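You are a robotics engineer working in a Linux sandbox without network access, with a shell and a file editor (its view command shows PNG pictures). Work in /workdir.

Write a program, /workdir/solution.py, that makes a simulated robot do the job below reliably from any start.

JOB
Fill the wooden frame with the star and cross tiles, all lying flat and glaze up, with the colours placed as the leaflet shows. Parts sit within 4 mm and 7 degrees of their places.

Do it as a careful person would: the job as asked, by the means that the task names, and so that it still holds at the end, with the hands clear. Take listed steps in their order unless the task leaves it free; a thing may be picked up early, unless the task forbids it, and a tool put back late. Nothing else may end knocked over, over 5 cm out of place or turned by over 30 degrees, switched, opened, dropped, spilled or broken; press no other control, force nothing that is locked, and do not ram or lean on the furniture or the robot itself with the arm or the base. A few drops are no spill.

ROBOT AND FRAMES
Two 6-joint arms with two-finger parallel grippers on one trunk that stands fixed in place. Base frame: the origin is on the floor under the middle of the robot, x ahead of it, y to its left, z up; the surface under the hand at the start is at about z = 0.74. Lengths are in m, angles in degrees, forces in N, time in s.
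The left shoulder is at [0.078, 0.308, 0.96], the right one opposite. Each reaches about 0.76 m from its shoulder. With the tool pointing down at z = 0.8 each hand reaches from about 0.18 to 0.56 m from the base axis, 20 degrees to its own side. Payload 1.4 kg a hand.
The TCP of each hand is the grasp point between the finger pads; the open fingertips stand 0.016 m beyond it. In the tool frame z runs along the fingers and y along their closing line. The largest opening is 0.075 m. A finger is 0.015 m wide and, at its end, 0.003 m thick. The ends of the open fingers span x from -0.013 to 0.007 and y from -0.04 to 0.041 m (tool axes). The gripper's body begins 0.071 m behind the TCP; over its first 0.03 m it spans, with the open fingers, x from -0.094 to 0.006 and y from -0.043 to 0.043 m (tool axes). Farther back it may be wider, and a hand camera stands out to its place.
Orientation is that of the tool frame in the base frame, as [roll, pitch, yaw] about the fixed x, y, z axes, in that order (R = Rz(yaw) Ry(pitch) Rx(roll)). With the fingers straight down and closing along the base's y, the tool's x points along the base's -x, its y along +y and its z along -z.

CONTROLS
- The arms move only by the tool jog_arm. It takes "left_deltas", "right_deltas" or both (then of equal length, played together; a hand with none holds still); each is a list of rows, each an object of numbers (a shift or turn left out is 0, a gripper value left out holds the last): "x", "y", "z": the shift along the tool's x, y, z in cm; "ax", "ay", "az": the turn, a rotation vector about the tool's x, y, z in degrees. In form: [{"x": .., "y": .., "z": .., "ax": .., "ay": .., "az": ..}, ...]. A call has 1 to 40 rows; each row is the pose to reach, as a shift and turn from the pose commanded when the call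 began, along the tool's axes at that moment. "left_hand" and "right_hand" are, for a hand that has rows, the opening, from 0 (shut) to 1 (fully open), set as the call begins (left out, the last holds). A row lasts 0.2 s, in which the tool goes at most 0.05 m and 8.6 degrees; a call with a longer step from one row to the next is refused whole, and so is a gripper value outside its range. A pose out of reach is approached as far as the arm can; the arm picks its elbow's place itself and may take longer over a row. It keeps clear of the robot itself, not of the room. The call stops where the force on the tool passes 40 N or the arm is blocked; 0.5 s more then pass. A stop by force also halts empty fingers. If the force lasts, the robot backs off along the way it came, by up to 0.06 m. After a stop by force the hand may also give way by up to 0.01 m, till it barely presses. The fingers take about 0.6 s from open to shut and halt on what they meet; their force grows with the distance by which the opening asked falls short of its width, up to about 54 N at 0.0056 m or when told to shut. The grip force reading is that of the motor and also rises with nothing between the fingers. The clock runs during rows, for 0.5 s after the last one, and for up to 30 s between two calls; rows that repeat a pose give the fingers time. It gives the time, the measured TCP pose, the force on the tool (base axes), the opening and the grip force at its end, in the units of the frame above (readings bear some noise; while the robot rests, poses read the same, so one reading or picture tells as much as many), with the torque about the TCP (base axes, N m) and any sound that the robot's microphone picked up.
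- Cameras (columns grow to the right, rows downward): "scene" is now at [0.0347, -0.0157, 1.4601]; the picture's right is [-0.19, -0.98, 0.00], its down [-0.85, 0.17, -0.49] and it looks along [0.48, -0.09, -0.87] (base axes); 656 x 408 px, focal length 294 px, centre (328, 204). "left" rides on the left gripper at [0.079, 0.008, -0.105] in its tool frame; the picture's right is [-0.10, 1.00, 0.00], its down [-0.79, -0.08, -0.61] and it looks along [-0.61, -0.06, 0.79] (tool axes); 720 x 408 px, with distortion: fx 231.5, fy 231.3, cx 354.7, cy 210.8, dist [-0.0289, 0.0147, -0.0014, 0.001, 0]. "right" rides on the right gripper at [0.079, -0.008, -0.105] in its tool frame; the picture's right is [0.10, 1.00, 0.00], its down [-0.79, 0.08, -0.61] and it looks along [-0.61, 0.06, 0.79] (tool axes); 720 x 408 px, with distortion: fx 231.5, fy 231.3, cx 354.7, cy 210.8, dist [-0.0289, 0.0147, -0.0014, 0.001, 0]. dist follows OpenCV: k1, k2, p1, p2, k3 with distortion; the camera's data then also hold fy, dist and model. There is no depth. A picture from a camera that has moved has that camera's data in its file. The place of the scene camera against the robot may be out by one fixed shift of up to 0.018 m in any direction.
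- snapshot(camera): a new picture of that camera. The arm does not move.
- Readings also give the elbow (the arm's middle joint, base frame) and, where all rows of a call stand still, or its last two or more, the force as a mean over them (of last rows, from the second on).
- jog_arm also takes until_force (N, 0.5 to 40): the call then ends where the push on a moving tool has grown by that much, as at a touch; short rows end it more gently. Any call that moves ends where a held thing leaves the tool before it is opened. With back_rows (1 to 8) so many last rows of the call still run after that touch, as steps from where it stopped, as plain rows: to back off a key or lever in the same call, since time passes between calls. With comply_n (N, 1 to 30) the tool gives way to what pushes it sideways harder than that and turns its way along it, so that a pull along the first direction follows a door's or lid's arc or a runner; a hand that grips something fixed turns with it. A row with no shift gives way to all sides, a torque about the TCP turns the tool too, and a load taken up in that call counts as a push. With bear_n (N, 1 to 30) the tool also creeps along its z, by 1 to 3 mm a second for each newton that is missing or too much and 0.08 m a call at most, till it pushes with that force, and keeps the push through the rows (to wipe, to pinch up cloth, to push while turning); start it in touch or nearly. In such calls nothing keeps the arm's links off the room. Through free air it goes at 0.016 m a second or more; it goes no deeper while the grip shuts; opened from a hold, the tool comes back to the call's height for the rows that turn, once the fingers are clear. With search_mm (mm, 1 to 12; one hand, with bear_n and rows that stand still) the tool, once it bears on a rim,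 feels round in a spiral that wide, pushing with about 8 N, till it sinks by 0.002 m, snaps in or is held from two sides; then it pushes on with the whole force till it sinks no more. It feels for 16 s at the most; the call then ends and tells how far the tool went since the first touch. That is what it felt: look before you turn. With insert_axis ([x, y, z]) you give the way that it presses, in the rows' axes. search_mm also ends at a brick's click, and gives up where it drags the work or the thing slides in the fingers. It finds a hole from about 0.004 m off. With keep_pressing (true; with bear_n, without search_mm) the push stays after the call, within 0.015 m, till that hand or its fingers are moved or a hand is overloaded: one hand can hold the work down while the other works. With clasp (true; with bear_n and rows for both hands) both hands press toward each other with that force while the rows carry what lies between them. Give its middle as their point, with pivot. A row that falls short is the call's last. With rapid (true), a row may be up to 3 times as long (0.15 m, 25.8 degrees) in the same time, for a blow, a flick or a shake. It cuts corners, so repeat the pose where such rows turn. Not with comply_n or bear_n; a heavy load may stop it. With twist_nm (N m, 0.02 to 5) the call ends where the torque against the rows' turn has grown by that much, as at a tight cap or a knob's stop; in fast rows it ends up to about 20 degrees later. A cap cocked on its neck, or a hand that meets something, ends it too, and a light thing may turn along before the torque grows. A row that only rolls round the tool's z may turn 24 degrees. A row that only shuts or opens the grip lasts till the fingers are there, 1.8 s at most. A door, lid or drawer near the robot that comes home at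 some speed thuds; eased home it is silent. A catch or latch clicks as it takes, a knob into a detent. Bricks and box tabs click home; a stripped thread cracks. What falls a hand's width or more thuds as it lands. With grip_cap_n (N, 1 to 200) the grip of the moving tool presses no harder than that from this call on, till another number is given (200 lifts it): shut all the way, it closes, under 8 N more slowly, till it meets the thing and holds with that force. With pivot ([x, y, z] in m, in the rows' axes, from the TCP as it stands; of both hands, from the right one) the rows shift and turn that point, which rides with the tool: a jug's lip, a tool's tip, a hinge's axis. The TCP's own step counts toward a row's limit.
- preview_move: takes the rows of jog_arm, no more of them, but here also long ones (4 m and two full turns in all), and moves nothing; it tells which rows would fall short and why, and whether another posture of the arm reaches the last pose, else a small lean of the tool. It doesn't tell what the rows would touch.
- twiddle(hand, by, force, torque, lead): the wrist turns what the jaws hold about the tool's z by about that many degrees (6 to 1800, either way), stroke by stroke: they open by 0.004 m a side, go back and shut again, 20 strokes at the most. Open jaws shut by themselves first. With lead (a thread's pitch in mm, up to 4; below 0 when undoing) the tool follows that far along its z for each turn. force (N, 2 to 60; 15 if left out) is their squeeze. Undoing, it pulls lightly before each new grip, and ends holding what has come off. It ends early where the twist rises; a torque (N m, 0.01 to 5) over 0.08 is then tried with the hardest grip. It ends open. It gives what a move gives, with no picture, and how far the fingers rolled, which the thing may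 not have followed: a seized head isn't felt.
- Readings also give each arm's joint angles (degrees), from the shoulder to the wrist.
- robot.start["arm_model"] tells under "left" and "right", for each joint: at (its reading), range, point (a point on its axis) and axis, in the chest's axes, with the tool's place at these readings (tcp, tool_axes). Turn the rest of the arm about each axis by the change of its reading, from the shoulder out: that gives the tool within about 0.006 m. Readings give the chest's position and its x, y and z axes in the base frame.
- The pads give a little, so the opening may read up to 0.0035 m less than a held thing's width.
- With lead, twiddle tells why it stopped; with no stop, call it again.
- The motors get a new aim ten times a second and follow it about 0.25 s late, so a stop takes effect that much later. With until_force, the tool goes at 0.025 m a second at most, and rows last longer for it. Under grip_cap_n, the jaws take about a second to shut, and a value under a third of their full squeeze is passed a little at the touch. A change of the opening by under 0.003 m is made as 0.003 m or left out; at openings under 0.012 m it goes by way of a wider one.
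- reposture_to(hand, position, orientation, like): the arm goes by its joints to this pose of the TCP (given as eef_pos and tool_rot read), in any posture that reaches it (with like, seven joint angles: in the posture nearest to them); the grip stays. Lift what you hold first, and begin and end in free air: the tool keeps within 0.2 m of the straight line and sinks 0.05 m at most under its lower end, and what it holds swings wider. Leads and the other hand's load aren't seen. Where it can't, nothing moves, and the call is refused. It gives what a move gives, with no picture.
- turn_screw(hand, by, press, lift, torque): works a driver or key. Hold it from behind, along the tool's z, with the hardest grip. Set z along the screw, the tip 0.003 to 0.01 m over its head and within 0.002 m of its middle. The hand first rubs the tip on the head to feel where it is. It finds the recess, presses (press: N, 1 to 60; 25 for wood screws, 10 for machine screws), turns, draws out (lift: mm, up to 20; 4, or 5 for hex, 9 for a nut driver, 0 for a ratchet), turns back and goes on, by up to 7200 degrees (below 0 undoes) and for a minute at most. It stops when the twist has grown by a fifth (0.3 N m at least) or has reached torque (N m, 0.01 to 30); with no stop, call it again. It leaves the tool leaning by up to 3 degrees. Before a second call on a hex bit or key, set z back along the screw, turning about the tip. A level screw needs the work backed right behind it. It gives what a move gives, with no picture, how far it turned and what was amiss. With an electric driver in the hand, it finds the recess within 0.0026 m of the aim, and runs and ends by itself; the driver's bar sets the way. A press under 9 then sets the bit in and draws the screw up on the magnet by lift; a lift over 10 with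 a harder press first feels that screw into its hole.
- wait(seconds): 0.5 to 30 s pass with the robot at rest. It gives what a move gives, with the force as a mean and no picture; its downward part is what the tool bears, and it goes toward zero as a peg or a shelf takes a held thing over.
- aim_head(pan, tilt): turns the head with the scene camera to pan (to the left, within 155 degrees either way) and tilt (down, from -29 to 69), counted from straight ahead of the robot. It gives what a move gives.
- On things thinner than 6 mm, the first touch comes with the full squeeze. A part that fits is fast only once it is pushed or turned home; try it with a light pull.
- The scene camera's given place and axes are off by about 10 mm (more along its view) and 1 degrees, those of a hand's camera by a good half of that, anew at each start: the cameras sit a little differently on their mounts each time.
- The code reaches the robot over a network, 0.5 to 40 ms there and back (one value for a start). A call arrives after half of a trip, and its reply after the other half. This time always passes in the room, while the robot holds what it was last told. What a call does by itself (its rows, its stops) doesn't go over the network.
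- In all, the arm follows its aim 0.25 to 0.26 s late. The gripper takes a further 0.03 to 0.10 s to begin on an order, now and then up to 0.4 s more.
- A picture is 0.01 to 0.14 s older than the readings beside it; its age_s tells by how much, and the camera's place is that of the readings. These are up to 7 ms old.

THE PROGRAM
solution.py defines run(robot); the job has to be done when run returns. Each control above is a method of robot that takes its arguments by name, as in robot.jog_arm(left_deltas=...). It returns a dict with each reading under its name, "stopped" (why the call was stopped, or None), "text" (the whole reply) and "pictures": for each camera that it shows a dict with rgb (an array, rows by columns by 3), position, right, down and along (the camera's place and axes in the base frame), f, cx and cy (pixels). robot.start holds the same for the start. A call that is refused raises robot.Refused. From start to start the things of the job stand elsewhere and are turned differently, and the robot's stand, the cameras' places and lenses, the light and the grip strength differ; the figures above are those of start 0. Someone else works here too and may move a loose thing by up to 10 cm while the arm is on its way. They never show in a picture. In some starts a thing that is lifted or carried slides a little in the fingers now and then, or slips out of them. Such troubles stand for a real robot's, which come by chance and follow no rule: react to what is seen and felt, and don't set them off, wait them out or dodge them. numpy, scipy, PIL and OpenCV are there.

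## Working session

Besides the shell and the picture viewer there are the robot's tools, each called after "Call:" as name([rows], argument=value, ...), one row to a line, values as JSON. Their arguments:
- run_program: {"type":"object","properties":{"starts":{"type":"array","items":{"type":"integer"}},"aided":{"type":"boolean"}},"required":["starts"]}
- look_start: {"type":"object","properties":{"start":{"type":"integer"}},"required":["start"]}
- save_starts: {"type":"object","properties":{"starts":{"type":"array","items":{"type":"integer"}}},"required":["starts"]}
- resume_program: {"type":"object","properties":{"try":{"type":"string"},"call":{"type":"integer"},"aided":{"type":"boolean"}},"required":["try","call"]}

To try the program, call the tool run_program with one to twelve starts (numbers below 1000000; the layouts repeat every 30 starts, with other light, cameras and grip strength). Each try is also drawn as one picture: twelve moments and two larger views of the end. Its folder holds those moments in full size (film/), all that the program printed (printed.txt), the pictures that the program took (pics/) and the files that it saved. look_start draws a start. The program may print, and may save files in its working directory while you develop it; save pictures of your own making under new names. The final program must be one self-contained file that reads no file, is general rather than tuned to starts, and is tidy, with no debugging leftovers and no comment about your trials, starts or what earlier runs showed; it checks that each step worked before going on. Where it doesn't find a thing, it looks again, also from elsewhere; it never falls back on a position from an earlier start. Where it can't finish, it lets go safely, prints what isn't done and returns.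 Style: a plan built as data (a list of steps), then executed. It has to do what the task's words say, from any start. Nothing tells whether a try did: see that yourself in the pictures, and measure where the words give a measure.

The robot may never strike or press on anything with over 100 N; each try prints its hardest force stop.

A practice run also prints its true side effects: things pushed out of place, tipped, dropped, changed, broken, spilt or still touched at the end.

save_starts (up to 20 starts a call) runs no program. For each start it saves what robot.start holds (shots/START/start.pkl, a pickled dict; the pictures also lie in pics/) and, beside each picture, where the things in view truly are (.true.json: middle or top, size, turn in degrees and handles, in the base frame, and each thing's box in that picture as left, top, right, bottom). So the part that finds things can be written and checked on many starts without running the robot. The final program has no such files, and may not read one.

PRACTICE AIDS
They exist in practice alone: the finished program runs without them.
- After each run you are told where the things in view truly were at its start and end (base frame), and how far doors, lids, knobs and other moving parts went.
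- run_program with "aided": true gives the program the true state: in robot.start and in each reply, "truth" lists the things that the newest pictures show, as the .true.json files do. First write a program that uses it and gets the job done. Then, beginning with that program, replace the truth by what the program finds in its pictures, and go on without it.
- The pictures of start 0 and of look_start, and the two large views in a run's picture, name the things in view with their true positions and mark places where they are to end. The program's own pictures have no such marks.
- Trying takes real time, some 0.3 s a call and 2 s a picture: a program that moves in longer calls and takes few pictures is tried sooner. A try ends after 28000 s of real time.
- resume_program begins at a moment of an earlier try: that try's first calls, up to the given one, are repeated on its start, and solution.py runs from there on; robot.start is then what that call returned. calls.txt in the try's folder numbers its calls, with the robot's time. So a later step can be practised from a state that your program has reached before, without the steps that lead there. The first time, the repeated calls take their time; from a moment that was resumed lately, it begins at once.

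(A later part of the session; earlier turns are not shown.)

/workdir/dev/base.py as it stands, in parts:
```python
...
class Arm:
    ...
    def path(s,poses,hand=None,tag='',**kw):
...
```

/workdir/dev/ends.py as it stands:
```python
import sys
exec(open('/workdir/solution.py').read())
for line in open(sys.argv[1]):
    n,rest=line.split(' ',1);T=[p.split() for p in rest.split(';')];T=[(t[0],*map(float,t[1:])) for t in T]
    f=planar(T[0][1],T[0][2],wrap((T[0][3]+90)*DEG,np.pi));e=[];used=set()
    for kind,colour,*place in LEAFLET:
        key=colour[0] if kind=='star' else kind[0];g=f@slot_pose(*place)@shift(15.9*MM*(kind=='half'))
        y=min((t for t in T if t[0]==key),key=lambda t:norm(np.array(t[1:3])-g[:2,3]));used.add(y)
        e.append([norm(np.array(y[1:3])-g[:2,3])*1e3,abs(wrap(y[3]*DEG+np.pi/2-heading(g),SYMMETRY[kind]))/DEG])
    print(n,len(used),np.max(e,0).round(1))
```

Call:
run_program(starts=[221,222,223,224,225,226,227,228,229])

```text
start 221: the program ran to its end; ended at 1671 s after 943 calls; force stops 0; side effects: none; picture: runs/047_start221/film.png
truly, at the start (base frame, m): tile frame middle [0.501, -0.089, 0.757], turned -119.0 degrees; blue star tile middle [0.396, 0.151, 0.754], turned -88.0 degrees; yellow star tile middle [0.478, 0.242, 0.754], turned -62.0 degrees; cross tile middle [0.575, 0.2, 0.754], turned -68.0 degrees; yellow star tile middle [0.393, 0.239, 0.754], turned -49.0 degrees; white star tile middle [0.481, 0.154, 0.754], turned -36.0 degrees; white star tile middle [0.474, 0.331, 0.754], turned -75.0 degrees; blue star tile middle [0.389, 0.327, 0.754], turned -23.0 degrees; half cross tile middle [0.382, -0.308, 0.754], turned -87.0 degrees; cross tile middle [0.544, -0.358, 0.754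], turned -102.0 degrees; half cross tile middle [0.374, -0.488, 0.754], turned -100.0 degrees; half cross tile middle [0.378, -0.394, 0.754], turned -22.0 degrees; half cross tile middle [0.425, -0.487, 0.754], turned 83.0 degrees; half cross tile middle [0.439, -0.403, 0.754], turned 98.0 degrees; half cross tile middle [0.447, -0.319, 0.754], turned 173.0 degrees; left tile tray middle [0.525, 0.245, 0.747], turned -88.0 degrees
truly, at the end (base frame, m): tile frame middle [0.362, -0.044, 0.757], turned -100.0 degrees; blue star tile middle [0.381, -0.113, 0.766], turned 170.0 degrees; yellow star tile middle [0.32, -0.101, 0.766], turned -145.0 degrees; cross tile middle [0.356, -0.075, 0.766], turned -100.0 degrees; yellow star tile middle [0.404, 0.015, 0.766], turned -54.0 degrees; white star tile middle [0.33, -0.039, 0.766], turned -54.0 degrees; white star tile middle [0.394, -0.05, 0.766], turned -101.0 degrees; blue star tile middle [0.341, 0.025, 0.766], turned -54.0 degrees; half cross tile middle [0.348, -0.123, 0.766], turned -9.0 degrees; cross tile middle [0.368, -0.012, 0.766], turned -10.0 degrees; half cross tile middle [0.404, -0.085, 0.766], turned 80.0 degrees; half cross tile middle [0.415, -0.022, 0.766], turned 79.0 degrees; half cross tile middle [0.31, -0.067, 0.766], turned -99.0 degrees; half cross tile middle [0.32, -0.005, 0.766], turned -99.0 degrees; half cross tile middle [0.375, 0.035, 0.766], turned 171.0 degrees; right tile tray middle [0.5, -0.403, 0.747], turned -92.0 degrees
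Setback in lay('star', 'blue', 1, -2, 0): the arm was stopped on its way
Setback in lay('star', 'blue', 1, -2, 0): the fingers did not get down to their place
Setback in lay('star', 'blue', 1, -2, 0): the fingers did not get down to their place
Setback in lay('star', 'blue', 1, -2, 0): a tile lies astray

start 222: the program ran to its end; ended at 936 s after 604 calls; force stops 0; side effects: none; picture: runs/047_start222/film.png
truly, at the start (base frame, m): tile frame middle [0.511, -0.07, 0.757], turned -87.0 degrees; blue star tile middle [0.38, 0.202, 0.754], turned -97.0 degrees; yellow star tile middle [0.475, 0.279, 0.754], turned -71.0 degrees; cross tile middle [0.565, 0.22, 0.754], turned -77.0 degrees; yellow star tile middle [0.391, 0.29, 0.754], turned -58.0 degrees; white star tile middle [0.464, 0.191, 0.754], turned -45.0 degrees; white star tile middle [0.487, 0.367, 0.754], turned -84.0 degrees; blue star tile middle [0.403, 0.378, 0.754], turned -32.0 degrees; half cross tile middle [0.408, -0.268, 0.754], turned -85.0 degrees; cross tile middle [0.572, -0.312, 0.754], turned -100.0 degrees; half cross tile middle [0.408, -0.449, 0.754], turned -98.0 degrees; half cross tile middle [0.407, -0.354, 0.754], turned -20.0 degrees; half cross tile middle [0.459, -0.445, 0.754], turned 85.0 degrees; half cross tile middle [0.469, -0.361, 0.754], turned 100.0 degrees; half cross tile middle [0.474, -0.276, 0.754], turned 175.0 degrees; right tile tray middle [0.53, -0.358, 0.747], turned -90.0 degrees
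truly, at the end (base frame, m): tile frame middle [0.362, -0.021, 0.757], turned -101.0 degrees; blue star tile middle [0.381, -0.09, 0.766], turned -100.0 degrees; yellow star tile middle [0.319, -0.079, 0.766], turned -145.0 degrees; cross tile middle [0.368, 0.01, 0.766], turned -101.0 degrees; yellow star tile middle [0.405, 0.036, 0.766], turned -101.0 degrees; white star tile middle [0.394, -0.027, 0.766], turned -55.0 degrees; white star tile middle [0.331, -0.017, 0.766], turned -146.0 degrees; blue star tile middle [0.343, 0.048, 0.766], turned -100.0 degrees; half cross tile middle [0.347, -0.1, 0.766], turned -11.0 degrees; cross tile middle [0.356, -0.054, 0.766], turned -101.0 degrees; half cross tile middle [0.404, -0.061, 0.766], turned 79.0 degrees; half cross tile middle [0.416, 0.002, 0.766], turned 79.0 degrees; half cross tile middle [0.309, -0.045, 0.766], turned -100.0 degrees; half cross tile middle [0.321, 0.017, 0.766], turned -101.0 degrees; half cross tile middle [0.376, 0.058, 0.766], turned 169.0 degrees; yellow t-shirt middle [0.351, -0.659, 0.773], its own corners (two of the hem, then the upper outer ends) [[0.287, -0.654, 0.741], [0.325, -0.664, 0.741], [0.376, -0.752, 0.741], [0.301, -0.58, 0.741]], the middle of its top edge [0.448, -0.675, 0.741], 22% lying open
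Setback in pull_frame(): the frame is not in the hand

start 223: the program ran to its end; ended at 929 s after 595 calls; force stops 0; side effects: none; picture: runs/047_start223/film.png
truly, at the start (base frame, m): tile frame middle [0.515, 0.045, 0.757], turned -108.0 degrees; blue star tile middle [0.37, 0.322, 0.754], turned -96.0 degrees; yellow star tile middle [0.464, 0.4, 0.754], turned -70.0 degrees; cross tile middle [0.555, 0.343, 0.754], turned -76.0 degrees; yellow star tile middle [0.38, 0.409, 0.754], turned -57.0 degrees; white star tile middle [0.455, 0.312, 0.754], turned -44.0 degrees; white star tile middle [0.474, 0.488, 0.754], turned -83.0 degrees; blue star tile middle [0.39, 0.497, 0.754], turned -31.0 degrees; half cross tile middle [0.391, -0.173, 0.754], turned -83.0 degrees; cross tile middle [0.556, -0.211, 0.754], turned -98.0 degrees; half cross tile middle [0.396, -0.353, 0.754], turned -96.0 degrees; half cross tile middle [0.393, -0.258, 0.754], turned -18.0 degrees; half cross tile middle [0.448, -0.348, 0.754], turned 87.0 degrees; half cross tile middle [0.455, -0.263, 0.754], turned 102.0 degrees; half cross tile middle [0.457, -0.178, 0.754], turned 177.0 degrees; yellow t-shirt middle [0.351, -0.559, 0.773], its own corners (two of the hem, then the upper outer ends) [[0.287, -0.554, 0.741], [0.325, -0.564, 0.741], [0.376, -0.652, 0.741], [0.301, -0.48, 0.741]], the middle of its top edge [0.448, -0.575, 0.741], 22% lying open
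truly, at the end (base frame, m): tile frame middle [0.37, 0.027, 0.757], turned -97.0 degrees; blue star tile middle [0.345, 0.095, 0.766], turned -141.0 degrees; yellow star tile middle [0.331, -0.034, 0.766], turned -97.0 degrees; cross tile middle [0.366, -0.005, 0.766], turned -97.0 degrees; yellow star tile middle [0.41, 0.087, 0.766], turned -96.0 degrees; white star tile middle [0.401, 0.022, 0.766], turned -97.0 degrees; white star tile middle [0.339, 0.03, 0.766], turned -141.0 degrees; blue star tile middle [0.393, -0.041, 0.766], turned -96.0 degrees; half cross tile middle [0.36, -0.053, 0.766], turned -7.0 degrees; cross tile middle [0.374, 0.058, 0.766], turned -97.0 degrees; half cross tile middle [0.414, -0.011, 0.766], turned 83.0 degrees; half cross tile middle [0.422, 0.051, 0.766], turned 83.0 degrees; half cross tile middle [0.327, 0.064, 0.766], turned -95.0 degrees; half cross tile middle [0.319, -0.001, 0.766], turned -97.0 degrees; half cross tile middle [0.378, 0.106, 0.766], turned 173.0 degrees; yellow t-shirt middle [0.351, -0.559, 0.773], its own corners (two of the hem, then the upper outer ends) [[0.287, -0.554, 0.741], [0.325, -0.564, 0.741], [0.376, -0.652, 0.741], [0.301, -0.48, 0.741]], the middle of its top edge [0.448, -0.575, 0.741], 22% lying open

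start 224: the program ran to its end; ended at 1082 s after 694 calls; force stops 0; side effects: none; picture: runs/047_start224/film.png
truly, at the start (base frame, m): tile frame middle [0.521, -0.051, 0.757], turned -120.0 degrees; blue star tile middle [0.435, 0.227, 0.754], turned -96.0 degrees; yellow star tile middle [0.528, 0.307, 0.754], turned -70.0 degrees; cross tile middle [0.619, 0.251, 0.754], turned -76.0 degrees; yellow star tile middle [0.443, 0.315, 0.754], turned -57.0 degrees; white star tile middle [0.519, 0.219, 0.754], turned -44.0 degrees; white star tile middle [0.536, 0.395, 0.754], turned -83.0 degrees; blue star tile middle [0.452, 0.403, 0.754], turned -31.0 degrees; half cross tile middle [0.438, -0.288, 0.754], turned -83.0 degrees; cross tile middle [0.603, -0.325, 0.754], turned -98.0 degrees; half cross tile middle [0.444, -0.468, 0.754], turned -96.0 degrees; half cross tile middle [0.44, -0.374, 0.754], turned -18.0 degrees; half cross tile middle [0.495, -0.463, 0.754], turned 87.0 degrees; half cross tile middle [0.503, -0.378, 0.754], turned 102.0 degrees; half cross tile middle [0.504, -0.293, 0.754], turned 177.0 degrees; yellow t-shirt middle [0.401, -0.659, 0.773], its own corners (two of the hem, then the upper outer ends) [[0.337, -0.654, 0.741], [0.375, -0.664, 0.741], [0.426, -0.752, 0.741], [0.351, -0.58, 0.741]], the middle of its top edge [0.498, -0.675, 0.741], 22% lying open
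truly, at the end (base frame, m): tile frame middle [0.366, -0.005, 0.757], turned -100.0 degrees; blue star tile middle [0.386, -0.074, 0.766], turned -101.0 degrees; yellow star tile middle [0.323, -0.062, 0.766], turned -145.0 degrees; cross tile middle [0.361, -0.036, 0.766], turned -101.0 degrees; yellow star tile middle [0.409, 0.052, 0.766], turned -54.0 degrees; white star tile middle [0.398, -0.012, 0.766], turned -56.0 degrees; white star tile middle [0.334, 0.001, 0.766], turned 170.0 degrees; blue star tile middle [0.345, 0.064, 0.766], turned -55.0 degrees; half cross tile middle [0.352, -0.083, 0.766], turned -11.0 degrees; cross tile middle [0.373, 0.026, 0.766], turned -10.0 degrees; half cross tile middle [0.408, -0.046, 0.766], turned 80.0 degrees; half cross tile middle [0.419, 0.016, 0.766], turned 80.0 degrees; half cross tile middle [0.324, 0.035, 0.766], turned -100.0 degrees; half cross tile middle [0.313, -0.028, 0.766], turned -100.0 degrees; half cross tile middle [0.378, 0.074, 0.766], turned 170.0 degrees; yellow t-shirt middle [0.401, -0.659, 0.773], its own corners (two of the hem, then the upper outer ends) [[0.337, -0.654, 0.741], [0.375, -0.664, 0.741], [0.426, -0.752, 0.741], [0.351, -0.58, 0.741]], the middle of its top edge [0.498, -0.675, 0.741], 22% lying open
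Setback in lay('half', 'teal', -2, 1, 0): the arm was stopped on its way

start 225: the program ran to its end; ended at 1068 s after 676 calls; force stops 0; side effects: none; picture: runs/047_start225/film.png
truly, at the start (base frame, m): tile frame middle [0.478, 0.059, 0.757], turned -104.0 degrees; blue star tile middle [0.406, 0.268, 0.754], turned -81.0 degrees; yellow star tile middle [0.477, 0.368, 0.754], turned -55.0 degrees; cross tile middle [0.578, 0.337, 0.754], turned -61.0 degrees; yellow star tile middle [0.392, 0.356, 0.754], turned -42.0 degrees; white star tile middle [0.49, 0.281, 0.754], turned -29.0 degrees; white star tile middle [0.463, 0.456, 0.754], turned -68.0 degrees; blue star tile middle [0.379, 0.443, 0.754], turned -16.0 degrees; half cross tile middle [0.371, -0.184, 0.754], turned -77.0 degrees; cross tile middle [0.54, -0.205, 0.754], turned -92.0 degrees; half cross tile middle [0.396, -0.363, 0.754], turned -90.0 degrees; half cross tile middle [0.383, -0.27, 0.754], turned -12.0 degrees; half cross tile middle [0.446, -0.352, 0.754], turned 93.0 degrees; half cross tile middle [0.445, -0.268, 0.754], turned 108.0 degrees; half cross tile middle [0.437, -0.183, 0.754], turned -177.0 degrees; left tile tray middle [0.524, 0.375, 0.747], turned -81.0 degrees
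truly, at the end (base frame, m): tile frame middle [0.369, 0.063, 0.757], turned -97.0 degrees; blue star tile middle [0.393, -0.004, 0.766], turned -98.0 degrees; yellow star tile middle [0.33, 0.002, 0.766], turned -97.0 degrees; cross tile middle [0.366, 0.031, 0.766], turned -98.0 degrees; yellow star tile middle [0.409, 0.121, 0.766], turned -96.0 degrees; white star tile middle [0.401, 0.059, 0.766], turned -52.0 degrees; white star tile middle [0.338, 0.066, 0.766], turned -97.0 degrees; blue star tile middle [0.346, 0.13, 0.766], turned -52.0 degrees; half cross tile middle [0.36, -0.017, 0.766], turned -7.0 degrees; cross tile middle [0.373, 0.094, 0.766], turned -97.0 degrees; half cross tile middle [0.413, 0.026, 0.766], turned 83.0 degrees; half cross tile middle [0.421, 0.088, 0.766], turned 83.0 degrees; half cross tile middle [0.318, 0.035, 0.766], turned -98.0 degrees; half cross tile middle [0.38, 0.143, 0.766], turned 173.0 degrees; half cross tile middle [0.327, 0.101, 0.766], turned -97.0 degrees; yellow t-shirt middle [0.351, -0.559, 0.773], its own corners (two of the hem, then the upper outer ends) [[0.287, -0.554, 0.741], [0.325, -0.564, 0.741], [0.376, -0.652, 0.741], [0.301, -0.48, 0.741]], the middle of its top edge [0.448, -0.575, 0.741], 22% lying open
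Setback in lay('half', 'teal', 0, -3, 90): the tile does not lie flat
Setback in lay('cross', 'teal', 0, -1, 0): the fingers did not get down to their place

start 226: the program ran to its end; ended at 1101 s after 692 calls; force stops 1, the hardest at 40 N; side effects: none; picture: runs/047_start226/film.png
truly, at the start (base frame, m): tile frame middle [0.493, 0.021, 0.757], turned -76.0 degrees; blue star tile middle [0.406, 0.234, 0.754], turned -78.0 degrees; yellow star tile middle [0.47, 0.338, 0.754], turned -52.0 degrees; cross tile middle [0.574, 0.313, 0.754], turned -58.0 degrees; yellow star tile middle [0.387, 0.32, 0.754], turned -39.0 degrees; white star tile middle [0.489, 0.252, 0.754], turned -26.0 degrees; white star tile middle [0.451, 0.425, 0.754], turned -65.0 degrees; blue star tile middle [0.368, 0.407, 0.754], turned -13.0 degrees; half cross tile middle [0.394, -0.22, 0.754], turned -84.0 degrees; cross tile middle [0.558, -0.261, 0.754], turned -99.0 degrees; half cross tile middle [0.396, -0.4, 0.754], turned -97.0 degrees; half cross tile middle [0.395, -0.306, 0.754], turned -19.0 degrees; half cross tile middle [0.448, -0.396, 0.754], turned 86.0 degrees; half cross tile middle [0.457, -0.311, 0.754], turned 101.0 degrees; half cross tile middle [0.46, -0.227, 0.754], turned 176.0 degrees; yellow t-shirt middle [0.351, -0.609, 0.773], its own corners (two of the hem, then the upper outer ends) [[0.287, -0.604, 0.741], [0.325, -0.614, 0.741], [0.376, -0.702, 0.741], [0.301, -0.53, 0.741]], the middle of its top edge [0.448, -0.625, 0.741], 22% lying open
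truly, at the end (base frame, m): tile frame middle [0.373, 0.013, 0.757], turned -97.0 degrees; blue star tile middle [0.396, -0.054, 0.766], turned -97.0 degrees; yellow star tile middle [0.333, -0.046, 0.766], turned -96.0 degrees; cross tile middle [0.369, -0.018, 0.766], turned -97.0 degrees; yellow star tile middle [0.413, 0.074, 0.766], turned -52.0 degrees; white star tile middle [0.342, 0.017, 0.766], turned -52.0 degrees; white star tile middle [0.404, 0.01, 0.766], turned -97.0 degrees; blue star tile middle [0.349, 0.081, 0.766], turned -52.0 degrees; half cross tile middle [0.363, -0.066, 0.766], turned -8.0 degrees; cross tile middle [0.377, 0.045, 0.766], turned -97.0 degrees; half cross tile middle [0.417, -0.024, 0.766], turned 83.0 degrees; half cross tile middle [0.425, 0.04, 0.766], turned 83.0 degrees; half cross tile middle [0.321, -0.013, 0.766], turned -97.0 degrees; half cross tile middle [0.33, 0.05, 0.766], turned -97.0 degrees; half cross tile middle [0.382, 0.093, 0.766], turned 173.0 degrees; yellow t-shirt middle [0.351, -0.609, 0.773], its own corners (two of the hem, then the upper outer ends) [[0.287, -0.604, 0.741], [0.325, -0.614, 0.741], [0.376, -0.702, 0.741], [0.301, -0.53, 0.741]], the middle of its top edge [0.448, -0.625, 0.741], 22% lying open
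Setback in lay('star', 'yellow', -1, -2, 0): the tile is not in the hand

start 227: the program ran to its end; ended at 974 s after 629 calls; force stops 0; side effects: none; picture: runs/047_start227/film.png
truly, at the start (base frame, m): tile frame middle [0.5, -0.137, 0.757], turned -55.0 degrees; blue star tile middle [0.394, 0.112, 0.754], turned -96.0 degrees; yellow star tile middle [0.488, 0.191, 0.754], turned -70.0 degrees; cross tile middle [0.578, 0.135, 0.754], turned -76.0 degrees; yellow star tile middle [0.403, 0.2, 0.754], turned -57.0 degrees; white star tile middle [0.479, 0.104, 0.754], turned -44.0 degrees; white star tile middle [0.497, 0.279, 0.754], turned -83.0 degrees; blue star tile middle [0.413, 0.288, 0.754], turned -31.0 degrees; half cross tile middle [0.375, -0.377, 0.754], turned -84.0 degrees; cross tile middle [0.539, -0.418, 0.754], turned -99.0 degrees; half cross tile middle [0.377, -0.557, 0.754], turned -97.0 degrees; half cross tile middle [0.376, -0.463, 0.754], turned -19.0 degrees; half cross tile middle [0.429, -0.553, 0.754], turned 86.0 degrees; half cross tile middle [0.438, -0.469, 0.754], turned 101.0 degrees; half cross tile middle [0.441, -0.384, 0.754], turned 176.0 degrees; yellow t-shirt middle [0.351, -0.759, 0.773], its own corners (two of the hem, then the upper outer ends) [[0.287, -0.754, 0.741], [0.325, -0.764, 0.741], [0.376, -0.852, 0.741], [0.301, -0.68, 0.741]], the middle of its top edge [0.448, -0.775, 0.741], 22% lying open
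truly, at the end (base frame, m): tile frame middle [0.344, -0.093, 0.757], turned -97.0 degrees; blue star tile middle [0.369, -0.161, 0.766], turned -143.0 degrees; yellow star tile middle [0.306, -0.154, 0.766], turned 173.0 degrees; cross tile middle [0.34, -0.126, 0.766], turned 173.0 degrees; yellow star tile middle [0.383, -0.034, 0.766], turned -51.0 degrees; white star tile middle [0.312, -0.091, 0.766], turned -96.0 degrees; white star tile middle [0.376, -0.097, 0.766], turned -97.0 degrees; blue star tile middle [0.32, -0.026, 0.766], turned -52.0 degrees; half cross tile middle [0.335, -0.173, 0.766], turned -7.0 degrees; cross tile middle [0.348, -0.062, 0.766], turned -6.0 degrees; half cross tile middle [0.397, -0.067, 0.766], turned 83.0 degrees; half cross tile middle [0.389, -0.131, 0.766], turned 83.0 degrees; half cross tile middle [0.293, -0.121, 0.766], turned -97.0 degrees; half cross tile middle [0.301, -0.058, 0.766], turned -96.0 degrees; half cross tile middle [0.353, -0.014, 0.766], turned 172.0 degrees; right tile tray middle [0.498, -0.465, 0.747], turned -89.0 degrees
Setback in lay('half', 'teal', 2, 1, 180): things have changed about the tile
Setback in lay('star', 'yellow', -1, -2, 0): things have changed about the tile

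start 228: the program ran to its end; ended at 925 s after 587 calls; force stops 0; side effects: none; picture: runs/047_start228/film.png
truly, at the start (base frame, m): tile frame middle [0.498, -0.078, 0.757], turned -65.0 degrees; blue star tile middle [0.387, 0.145, 0.754], turned -88.0 degrees; yellow star tile middle [0.47, 0.236, 0.754], turned -62.0 degrees; cross tile middle [0.567, 0.192, 0.754], turned -68.0 degrees; yellow star tile middle [0.385, 0.233, 0.754], turned -49.0 degrees; white star tile middle [0.472, 0.147, 0.754], turned -36.0 degrees; white star tile middle [0.467, 0.324, 0.754], turned -75.0 degrees; blue star tile middle [0.382, 0.322, 0.754], turned -23.0 degrees; half cross tile middle [0.379, -0.317, 0.754], turned -83.0 degrees; cross tile middle [0.545, -0.354, 0.754], turned -98.0 degrees; half cross tile middle [0.386, -0.497, 0.754], turned -96.0 degrees; half cross tile middle [0.382, -0.403, 0.754], turned -18.0 degrees; half cross tile middle [0.437, -0.492, 0.754], turned 87.0 degrees; half cross tile middle [0.444, -0.407, 0.754], turned 102.0 degrees; half cross tile middle [0.445, -0.323, 0.754], turned 177.0 degrees; left tile tray middle [0.518, 0.237, 0.747], turned -88.0 degrees
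truly, at the end (base frame, m): tile frame middle [0.356, -0.047, 0.757], turned -98.0 degrees; blue star tile middle [0.379, -0.115, 0.766], turned -99.0 degrees; yellow star tile middle [0.315, -0.106, 0.766], turned -143.0 degrees; cross tile middle [0.352, -0.079, 0.766], turned -98.0 degrees; yellow star tile middle [0.397, 0.012, 0.766], turned -54.0 degrees; white star tile middle [0.325, -0.043, 0.766], turned -98.0 degrees; white star tile middle [0.387, -0.051, 0.766], turned -99.0 degrees; blue star tile middle [0.334, 0.021, 0.766], turned -53.0 degrees; half cross tile middle [0.345, -0.126, 0.766], turned -8.0 degrees; cross tile middle [0.361, -0.014, 0.766], turned -8.0 degrees; half cross tile middle [0.4, -0.086, 0.766], turned 81.0 degrees; half cross tile middle [0.409, -0.022, 0.766], turned 81.0 degrees; half cross tile middle [0.304, -0.073, 0.766], turned -99.0 degrees; half cross tile middle [0.313, -0.01, 0.766], turned -98.0 degrees; half cross tile middle [0.368, 0.032, 0.766], turned 173.0 degrees; yellow t-shirt middle [0.351, -0.709, 0.773], its own corners (two of the hem, then the upper outer ends) [[0.287, -0.704, 0.741], [0.325, -0.714, 0.741], [0.376, -0.802, 0.741], [0.301, -0.63, 0.741]], the middle of its top edge [0.448, -0.725, 0.741], 22% lying open
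Setback in lay('star', 'white', -1, 0, 0): the arm was stopped on its way

start 229: the program ran to its end; ended at 1466 s after 926 calls; force stops 0; side effects: none; picture: runs/047_start229/film.png
truly, at the start (base frame, m): tile frame middle [0.544, -0.068, 0.757], turned -83.0 degrees; blue star tile middle [0.432, 0.175, 0.754], turned -86.0 degrees; yellow star tile middle [0.511, 0.268, 0.754], turned -60.0 degrees; cross tile middle [0.61, 0.227, 0.754], turned -66.0 degrees; yellow star tile middle [0.426, 0.263, 0.754], turned -47.0 degrees; white star tile middle [0.517, 0.18, 0.754], turned -34.0 degrees; white star tile middle [0.506, 0.356, 0.754], turned -73.0 degrees; blue star tile middle [0.421, 0.351, 0.754], turned -21.0 degrees; half cross tile middle [0.435, -0.272, 0.754], turned -84.0 degrees; cross tile middle [0.6, -0.311, 0.754], turned -99.0 degrees; half cross tile middle [0.439, -0.452, 0.754], turned -97.0 degrees; half cross tile middle [0.436, -0.358, 0.754], turned -19.0 degrees; half cross tile middle [0.49, -0.447, 0.754], turned 86.0 degrees; half cross tile middle [0.498, -0.363, 0.754], turned 101.0 degrees; half cross tile middle [0.501, -0.278, 0.754], turned 176.0 degrees; left tile tray middle [0.559, 0.271, 0.747], turned -86.0 degrees
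truly, at the end (base frame, m): tile frame middle [0.342, -0.031, 0.757], turned -106.0 degrees; blue star tile middle [0.327, 0.039, 0.766], turned -106.0 degrees; yellow star tile middle [0.293, -0.085, 0.766], turned -105.0 degrees; cross tile middle [0.334, -0.062, 0.766], turned -106.0 degrees; yellow star tile middle [0.39, 0.022, 0.766], turned -60.0 degrees; white star tile middle [0.313, -0.023, 0.766], turned -61.0 degrees; white star tile middle [0.373, -0.04, 0.766], turned -106.0 degrees; blue star tile middle [0.356, -0.101, 0.766], turned -61.0 degrees; half cross tile middle [0.287, -0.05, 0.766], turned -105.0 degrees; cross tile middle [0.351, -0.001, 0.766], turned -14.0 degrees; half cross tile middle [0.381, -0.074, 0.766], turned 74.0 degrees; half cross tile middle [0.397, -0.014, 0.766], turned 74.0 degrees; half cross tile middle [0.321, -0.109, 0.766], turned -16.0 degrees; half cross tile middle [0.304, 0.013, 0.766], turned -106.0 degrees; half cross tile middle [0.362, 0.045, 0.766], turned 165.0 degrees; yellow t-shirt middle [0.401, -0.659, 0.773], its own corners (two of the hem, then the upper outer ends) [[0.337, -0.654, 0.741], [0.375, -0.664, 0.741], [0.426, -0.752, 0.741], [0.351, -0.58, 0.741]], the middle of its top edge [0.498, -0.675, 0.741], 22% lying open
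Setback in pull_frame(): the frame is not in the hand
Setback in lay('half', 'teal', 0, -3, 90): the tile does not lie flat
Setback in lay('half', 'teal', 0, -3, 90): the tile does not lie flat
Setback in lay('half', 'teal', 0, -3, 90): the fingers did not get down to their place
Setback in lay('half', 'teal', 0, -3, 90): a tile lies astray
Setback in lay('half', 'teal', 0, -3, 90): it found no way there; nothing moved
Setback in inspect(): the tile does not lie flat
```

```bash
cd /workdir; cmp solution.py runs/047_start221/solution.py && echo unchanged; cat > dev/ends047.txt <<'EOF'
221 F .362 -.044 -100; b .381 -.113 170; y .32 -.101 -145; c .356 -.075 -100; y .404 .015 -54; w .33 -.039 -54; w .394 -.05 -101; b .341 .025 -54; h .348 -.123 -9; c .368 -.012 -10; h .404 -.085 80; h .415 -.022 79; h .31 -.067 -99; h .32 -.005 -99; h .375 .035 171
222 F .362 -.021 -101; b .381 -.09 -100; y .319 -.079 -145; c .368 .01 -101; y .405 .036 -101; w .394 -.027 -55; w .331 -.017 -146; b .343 .048 -100; h .347 -.1 -11; c .356 -.054 -101; h .404 -.061 79; h .416 .002 79; h .309 -.045 -100; h .321 .017 -101; h .376 .058 169
223 F .37 .027 -97; b .345 .095 -141; y .331 -.034 -97; c .366 -.005 -97; y .41 .087 -96; w .401 .022 -97; w .339 .03 -141; b .393 -.041 -96; h .36 -.053 -7; c .374 .058 -97; h .414 -.011 83; h .422 .051 83; h .327 .064 -95; h .319 -.001 -97; h .378 .106 173
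224 F .366 -.005 -100; b .386 -.074 -101; y .323 -.062 -145; c .361 -.036 -101; y .409 .052 -54; w .398 -.012 -56; w .334 .001 170; b .345 .064 -55; h .352 -.083 -11; c .373 .026 -10; h .408 -.046 80; h .419 .016 80; h .324 .035 -100; h .313 -.028 -100; h .378 .074 170
225 F .369 .063 -97; b .393 -.004 -98; y .33 .002 -97; c .366 .031 -98; y .409 .121 -96; w .401 .059 -52; w .338 .066 -97; b .346 .13 -52; h .36 -.017 -7; c .373 .094 -97; h .413 .026 83; h .421 .088 83; h .318 .035 -98; h .38 .143 173; h .327 .101 -97
226 F .373 .013 -97; b .396 -.054 -97; y .333 -.046 -96; c .369 -.018 -97; y .413 .074 -52; w .342 .017 -52; w .404 .01 -97; b .349 .081 -52; h .363 -.066 -8; c .377 .045 -97; h .417 -.024 83; h .425 .04 83; h .321 -.013 -97; h .33 .05 -97; h .382 .093 173
227 F .344 -.093 -97; b .369 -.161 -143; y .306 -.154 173; c .34 -.126 173; y .383 -.034 -51; w .312 -.091 -96; w .376 -.097 -97; b .32 -.026 -52; h .335 -.173 -7; c .348 -.062 -6; h .397 -.067 83; h .389 -.131 83; h .293 -.121 -97; h .301 -.058 -96; h .353 -.014 172
228 F .356 -.047 -98; b .379 -.115 -99; y .315 -.106 -143; c .352 -.079 -98; y .397 .012 -54; w .325 -.043 -98; w .387 -.051 -99; b .334 .021 -53; h .345 -.126 -8; c .361 -.014 -8; h .4 -.086 81; h .409 -.022 81; h .304 -.073 -99; h .313 -.01 -98; h .368 .032 173
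229 F .342 -.031 -106; b .327 .039 -106; y .293 -.085 -105; c .334 -.062 -106; y .39 .022 -60; w .313 -.023 -61; w .373 -.04 -106; b .356 -.101 -61; h .287 -.05 -105; c .351 -.001 -14; h .381 -.074 74; h .397 -.014 74; h .321 -.109 -16; h .304 .013 -106; h .362 .045 165
EOF
python3 dev/ends.py dev/ends047.txt; cat runs/04[467]_*/printed.txt | sed 's/.*): //' | sort | uniq -c; for m in "tile is not in the hand" "astray" "frame is not in the hand"; do echo "$m: $(grep -l "$m" runs/04[467]_*/printed.txt | sed 's/.*start//; s/\/.*//' | tr '\n' ' ')"; done; grep -c "Not done" runs/04[467]_*/printed.txt | grep -v ':0'
```

```text
unchanged
221 14 [1.5 1. ]
222 14 [2.7 1. ]
223 14 [2.2 2. ]
224 14 [2.2 1. ]
225 14 [2.2 1. ]
226 14 [1.3 1. ]
227 14 [2.9 1. ]
228 14 [1.6 1. ]
229 14 [2.5 2. ]
      2 a tile lies astray
      1 it found no way there; nothing moved
      5 the arm was stopped on its way
      4 the fingers did not get down to their place
      1 the frame has been moved
      9 the frame is not in the hand
      7 the tile does not lie flat
      5 the tile is not in the hand
      1 the tile is not where it was
      7 things have changed about the tile
tile is not in the hand: 204 205 217 218 226 
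astray: 221 229 
frame is not in the hand: 200 204 212 217 218 220 222 229 
```

View /workdir/runs/047_start229/film.png

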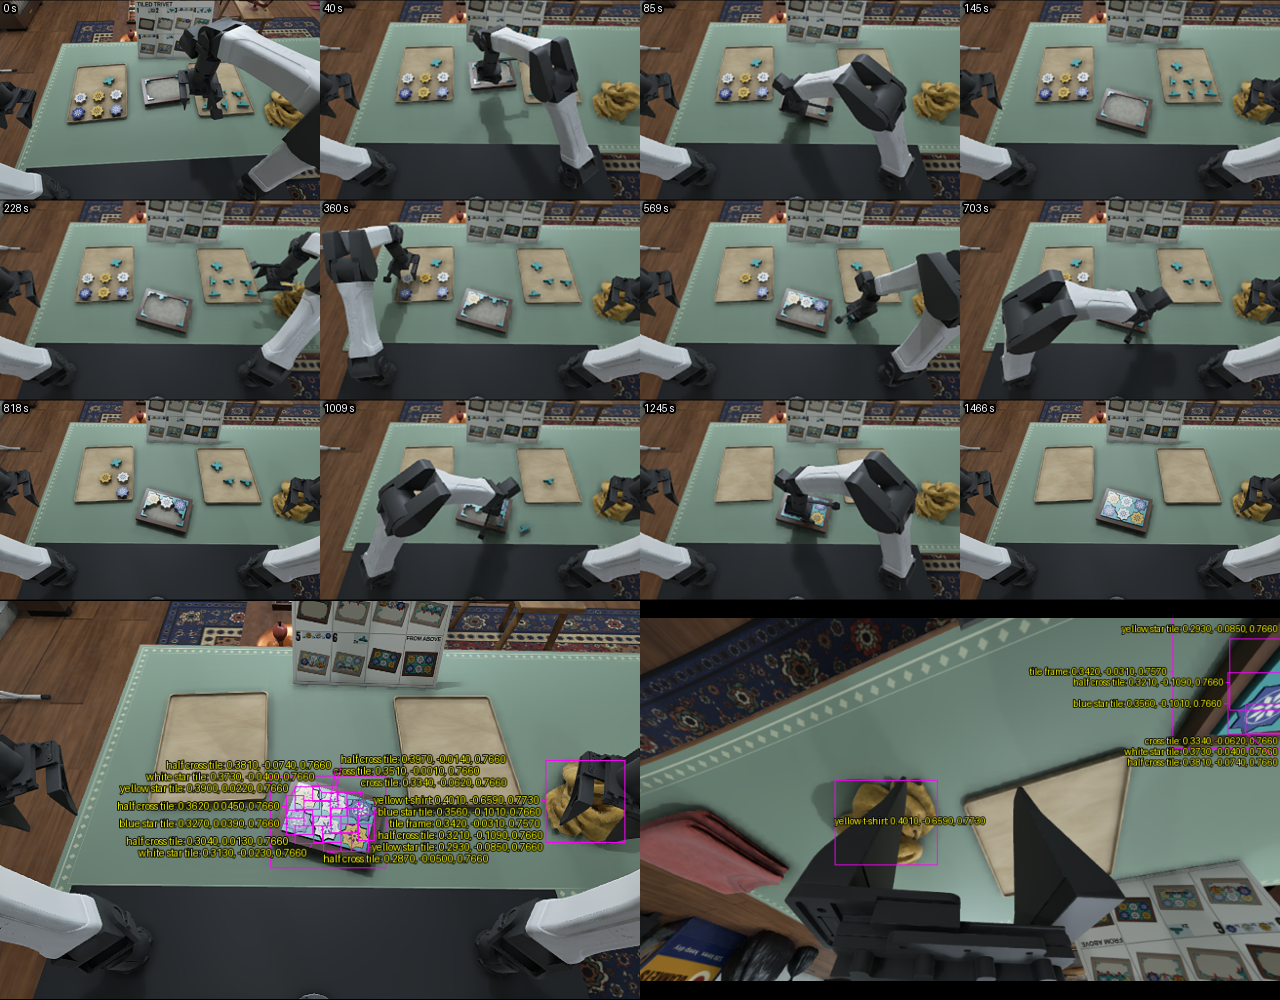

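View /workdir/runs/047_start221/film.png

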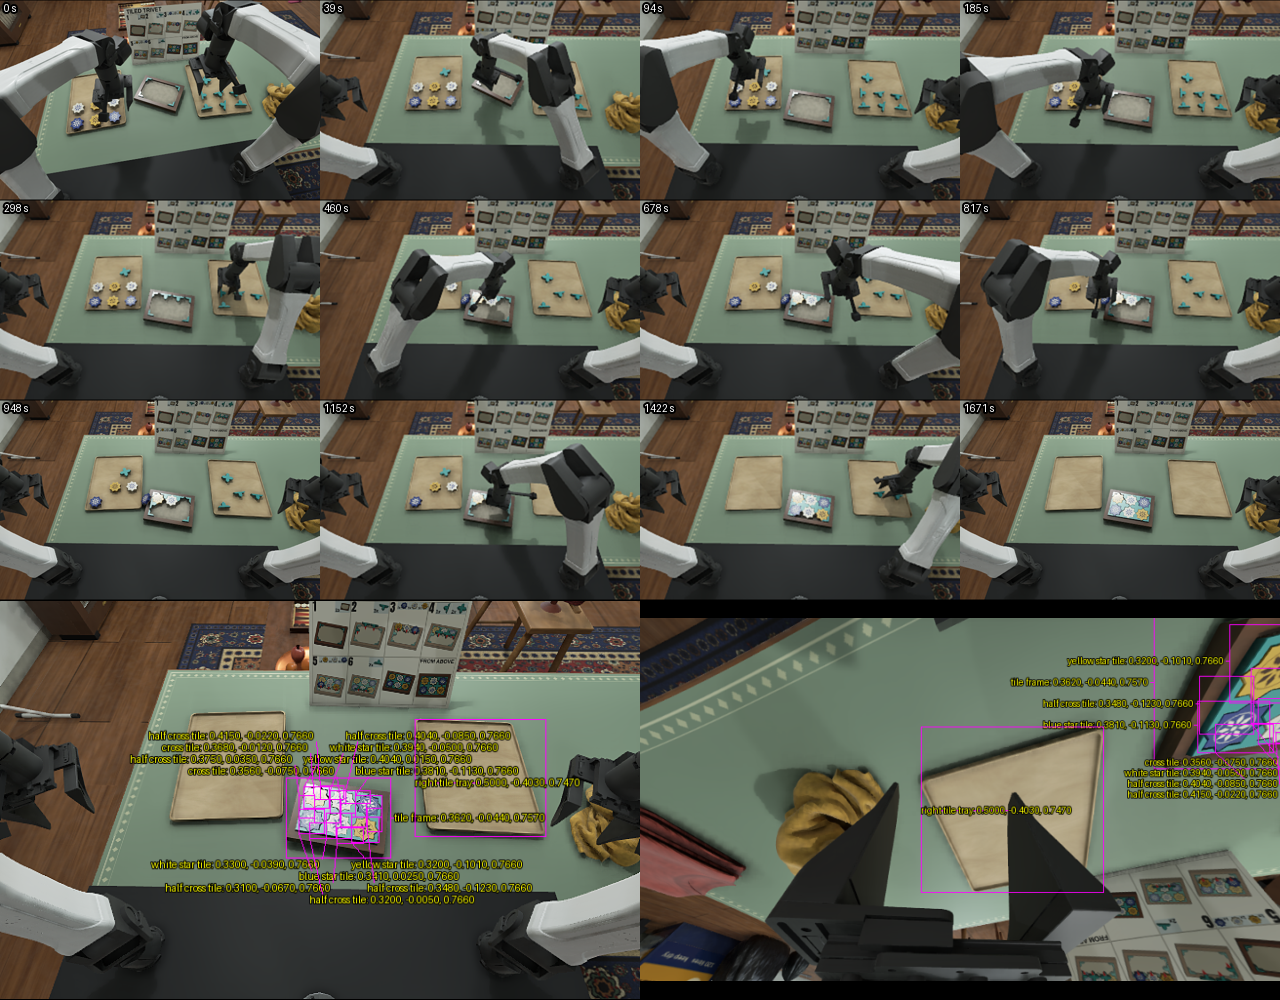

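```bash
cd /workdir; rm -f dev/a.png; python3 - <<'EOF'
import glob,os
from PIL import Image,ImageDraw
rows=[]
for d in ['runs/044_start205','runs/047_start221','runs/047_start224','runs/047_start228']:
    C=[l.split() for l in open(d+'/calls.txt')]
    names=[c[3] for c in C]
    P=sorted((int(os.path.basename(p)[:-4].split('_')[0]),p) for p in glob.glob(d+'/pics/*.png') if 'scene' not in p)
    for i in range(5,len(C)-5):
        if names[i]=='reposture_to' and names[i+1:i+5]==['jog_arm']*4:
            n=int(C[i][0]);b=[p for k,p in P if k<n][-1];a=[p for k,p in P if k>n][:2]
            print(d,n,C[i][1]);rows.append((d,[b]+a))
o=Image.new('RGB',(3*440,250*len(rows)))
for r,(d,ps) in enumerate(rows):
    for c,p in enumerate(ps):
        im=Image.open(p).convert('RGB').resize((440,250));ImageDraw.Draw(im).text((4,4),d[-3:]+' '+os.path.basename(p),fill='red');o.paste(im,(440*c,250*r))
o.save('dev/a.png')
EOF
```

```text
runs/044_start205 389 628.2
runs/044_start205 490 775.0
runs/047_start221 292 459.9
runs/047_start224 556 822.8
runs/047_start228 406 611.8
```

View /workdir/dev/a.png

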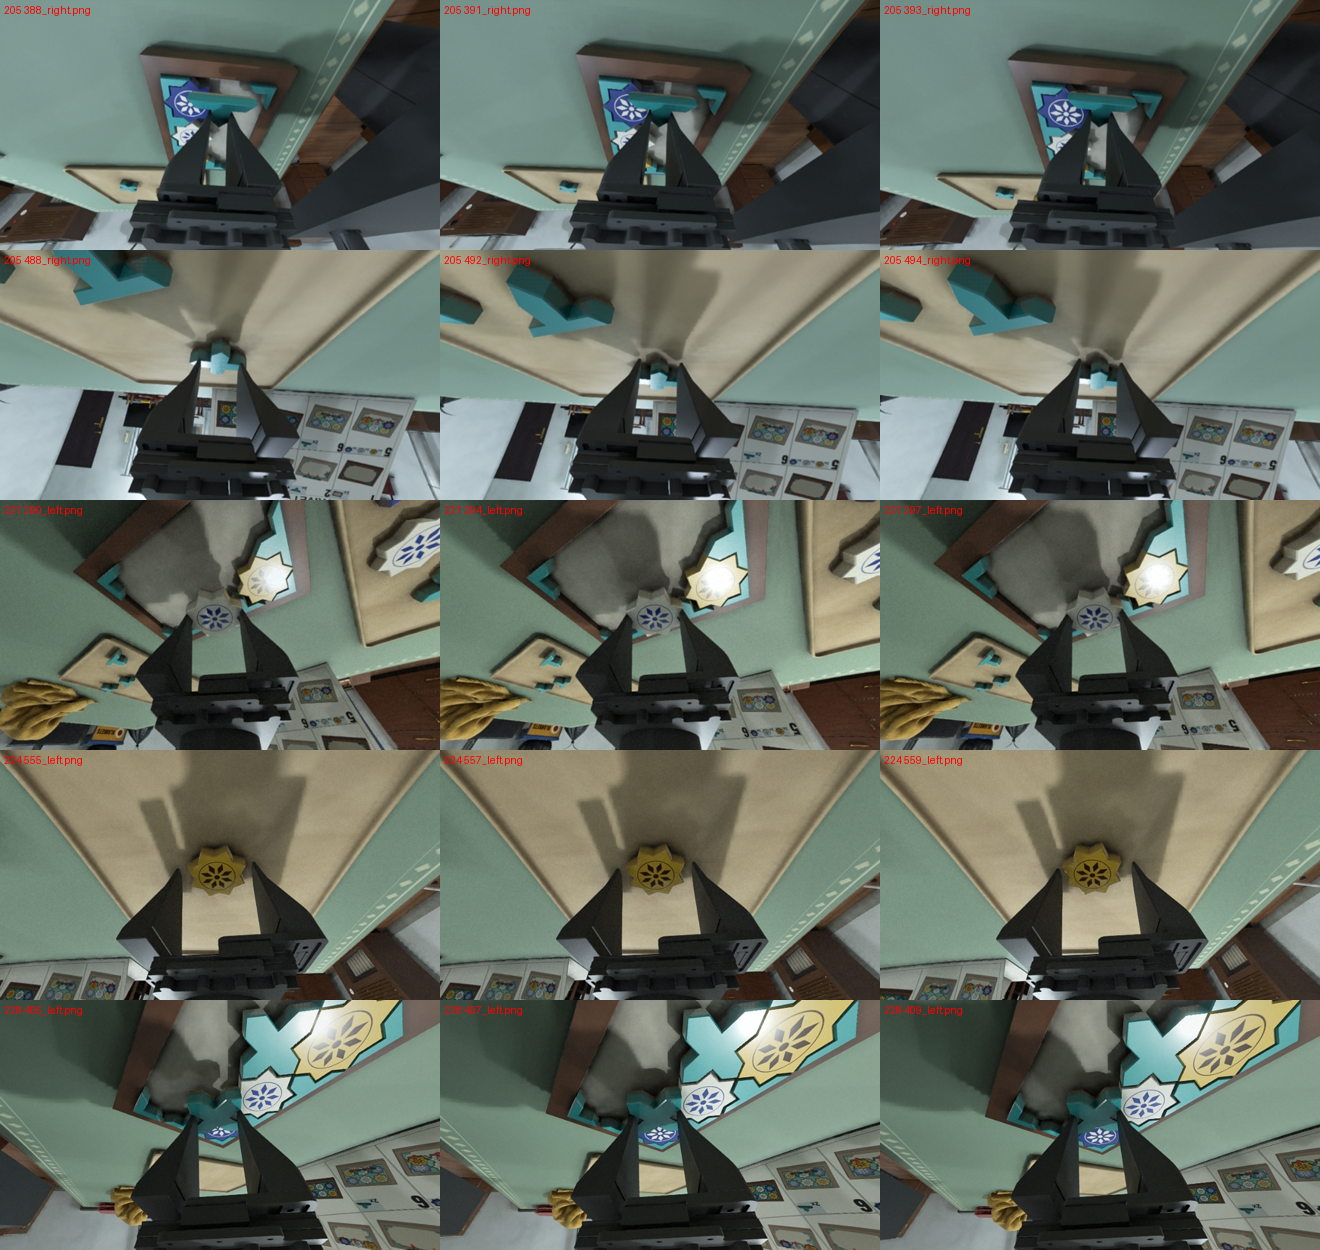

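```bash
cd /workdir; d=runs/047_start221; wc -l $d/calls.txt; awk '{print $4}' $d/calls.txt | sort | uniq -c; sed -n 1,22p $d/calls.txt | tr '\n' ';'; echo; ls $d/pics/*.png | wc -l; ls $d/pics | sort -n | tail -2; cat $d/pics/290_left.json
```

```text
943 runs/047_start221/calls.txt
      8 aim_head
    508 jog_arm
     37 reposture_to
    390 snapshot
1 0.8 s reposture_to;2 1.5 s reposture_to;3 4.8 s jog_arm;4 7.6 s jog_arm;5 8.7 s aim_head;6 8.8 s snapshot;7 10.2 s reposture_to;8 14.5 s jog_arm;9 16.1 s jog_arm;10 16.1 s snapshot;11 17.6 s jog_arm;12 17.7 s snapshot;13 17.8 s snapshot;14 21.6 s jog_arm;15 22.3 s reposture_to;16 25.9 s jog_arm;17 27.4 s jog_arm;18 27.4 s snapshot;19 29.0 s jog_arm;20 29.1 s snapshot;21 29.4 s snapshot;22 32.4 s jog_arm;
393
1003_right.json
1003_right.png
{"position": [0.3064, 0.0152, 0.912], "right": [0.6238, 0.7808, -0.0351], "down": [0.5459, -0.4032, 0.7344], "along": [0.5593, -0.4773, -0.6778], "f": 231.5, "cx": 354.7, "cy": 210.8, "fy": 231.3, "dist": [-0.0289, 0.0147, -0.0014, 0.001, 0], "model": "radial", "age_s": 0.045}
```

```bash
cd /workdir; rm -f dev/a.png; python3 - <<'EOF'
import glob,os
from PIL import Image,ImageDraw
rows=[]
for d,n in [('runs/044_start205',389),('runs/044_start205',490),('runs/047_start221',292),('runs/047_start224',556),('runs/047_start228',406)]:
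    C=[l.split() for l in open(d+'/calls.txt')]
    S=[int(c[0]) for c in C if c[3]=='snapshot']
    P=[p for k,p in sorted((int(os.path.basename(p).split('_')[0]),p) for p in glob.glob(d+'/pics/*.png')) if k>0]
    assert len(S)==len(P)
    i=sum(s<n for s in S);rows.append((d,[P[i-1],P[i],P[i+1]]))
o=Image.new('RGB',(3*440,250*len(rows)))
for r,(d,ps) in enumerate(rows):
    for c,p in enumerate(ps):
        im=Image.open(p).convert('RGB').resize((440,250));ImageDraw.Draw(im).text((4,4),d[-3:]+' '+os.path.basename(p),fill='red');o.paste(im,(440*c,250*r))
o.save('dev/a.png')
EOF
```

```text
(no output)
```

View /workdir/dev/a.png

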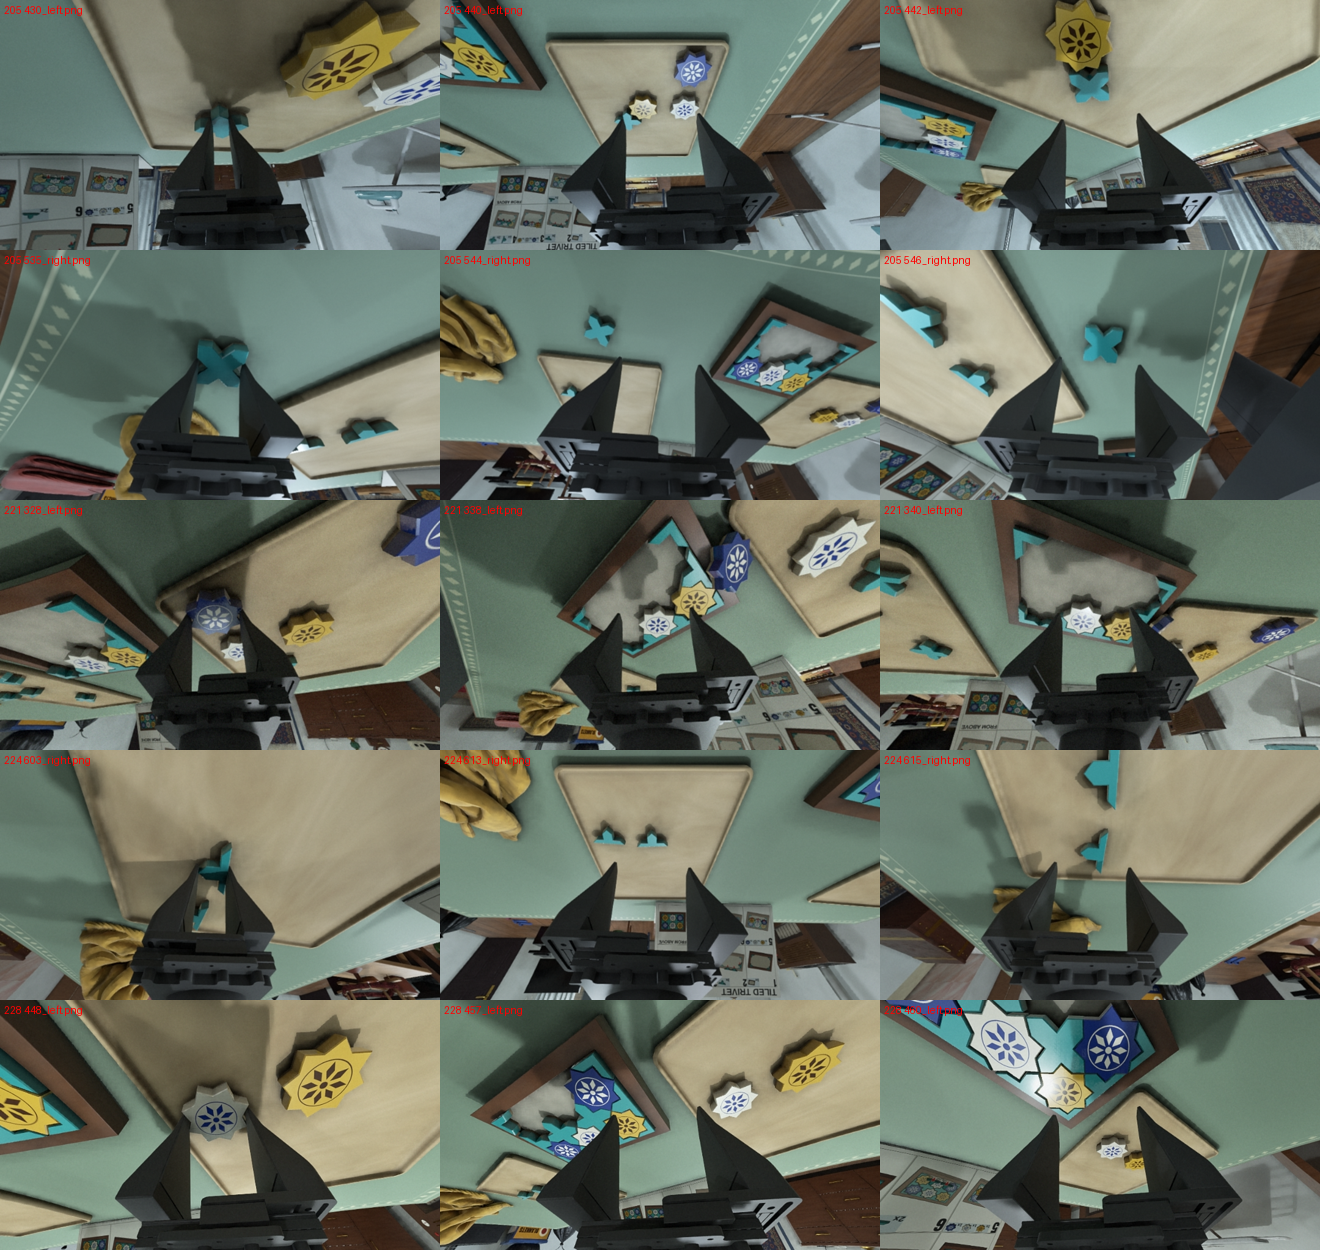

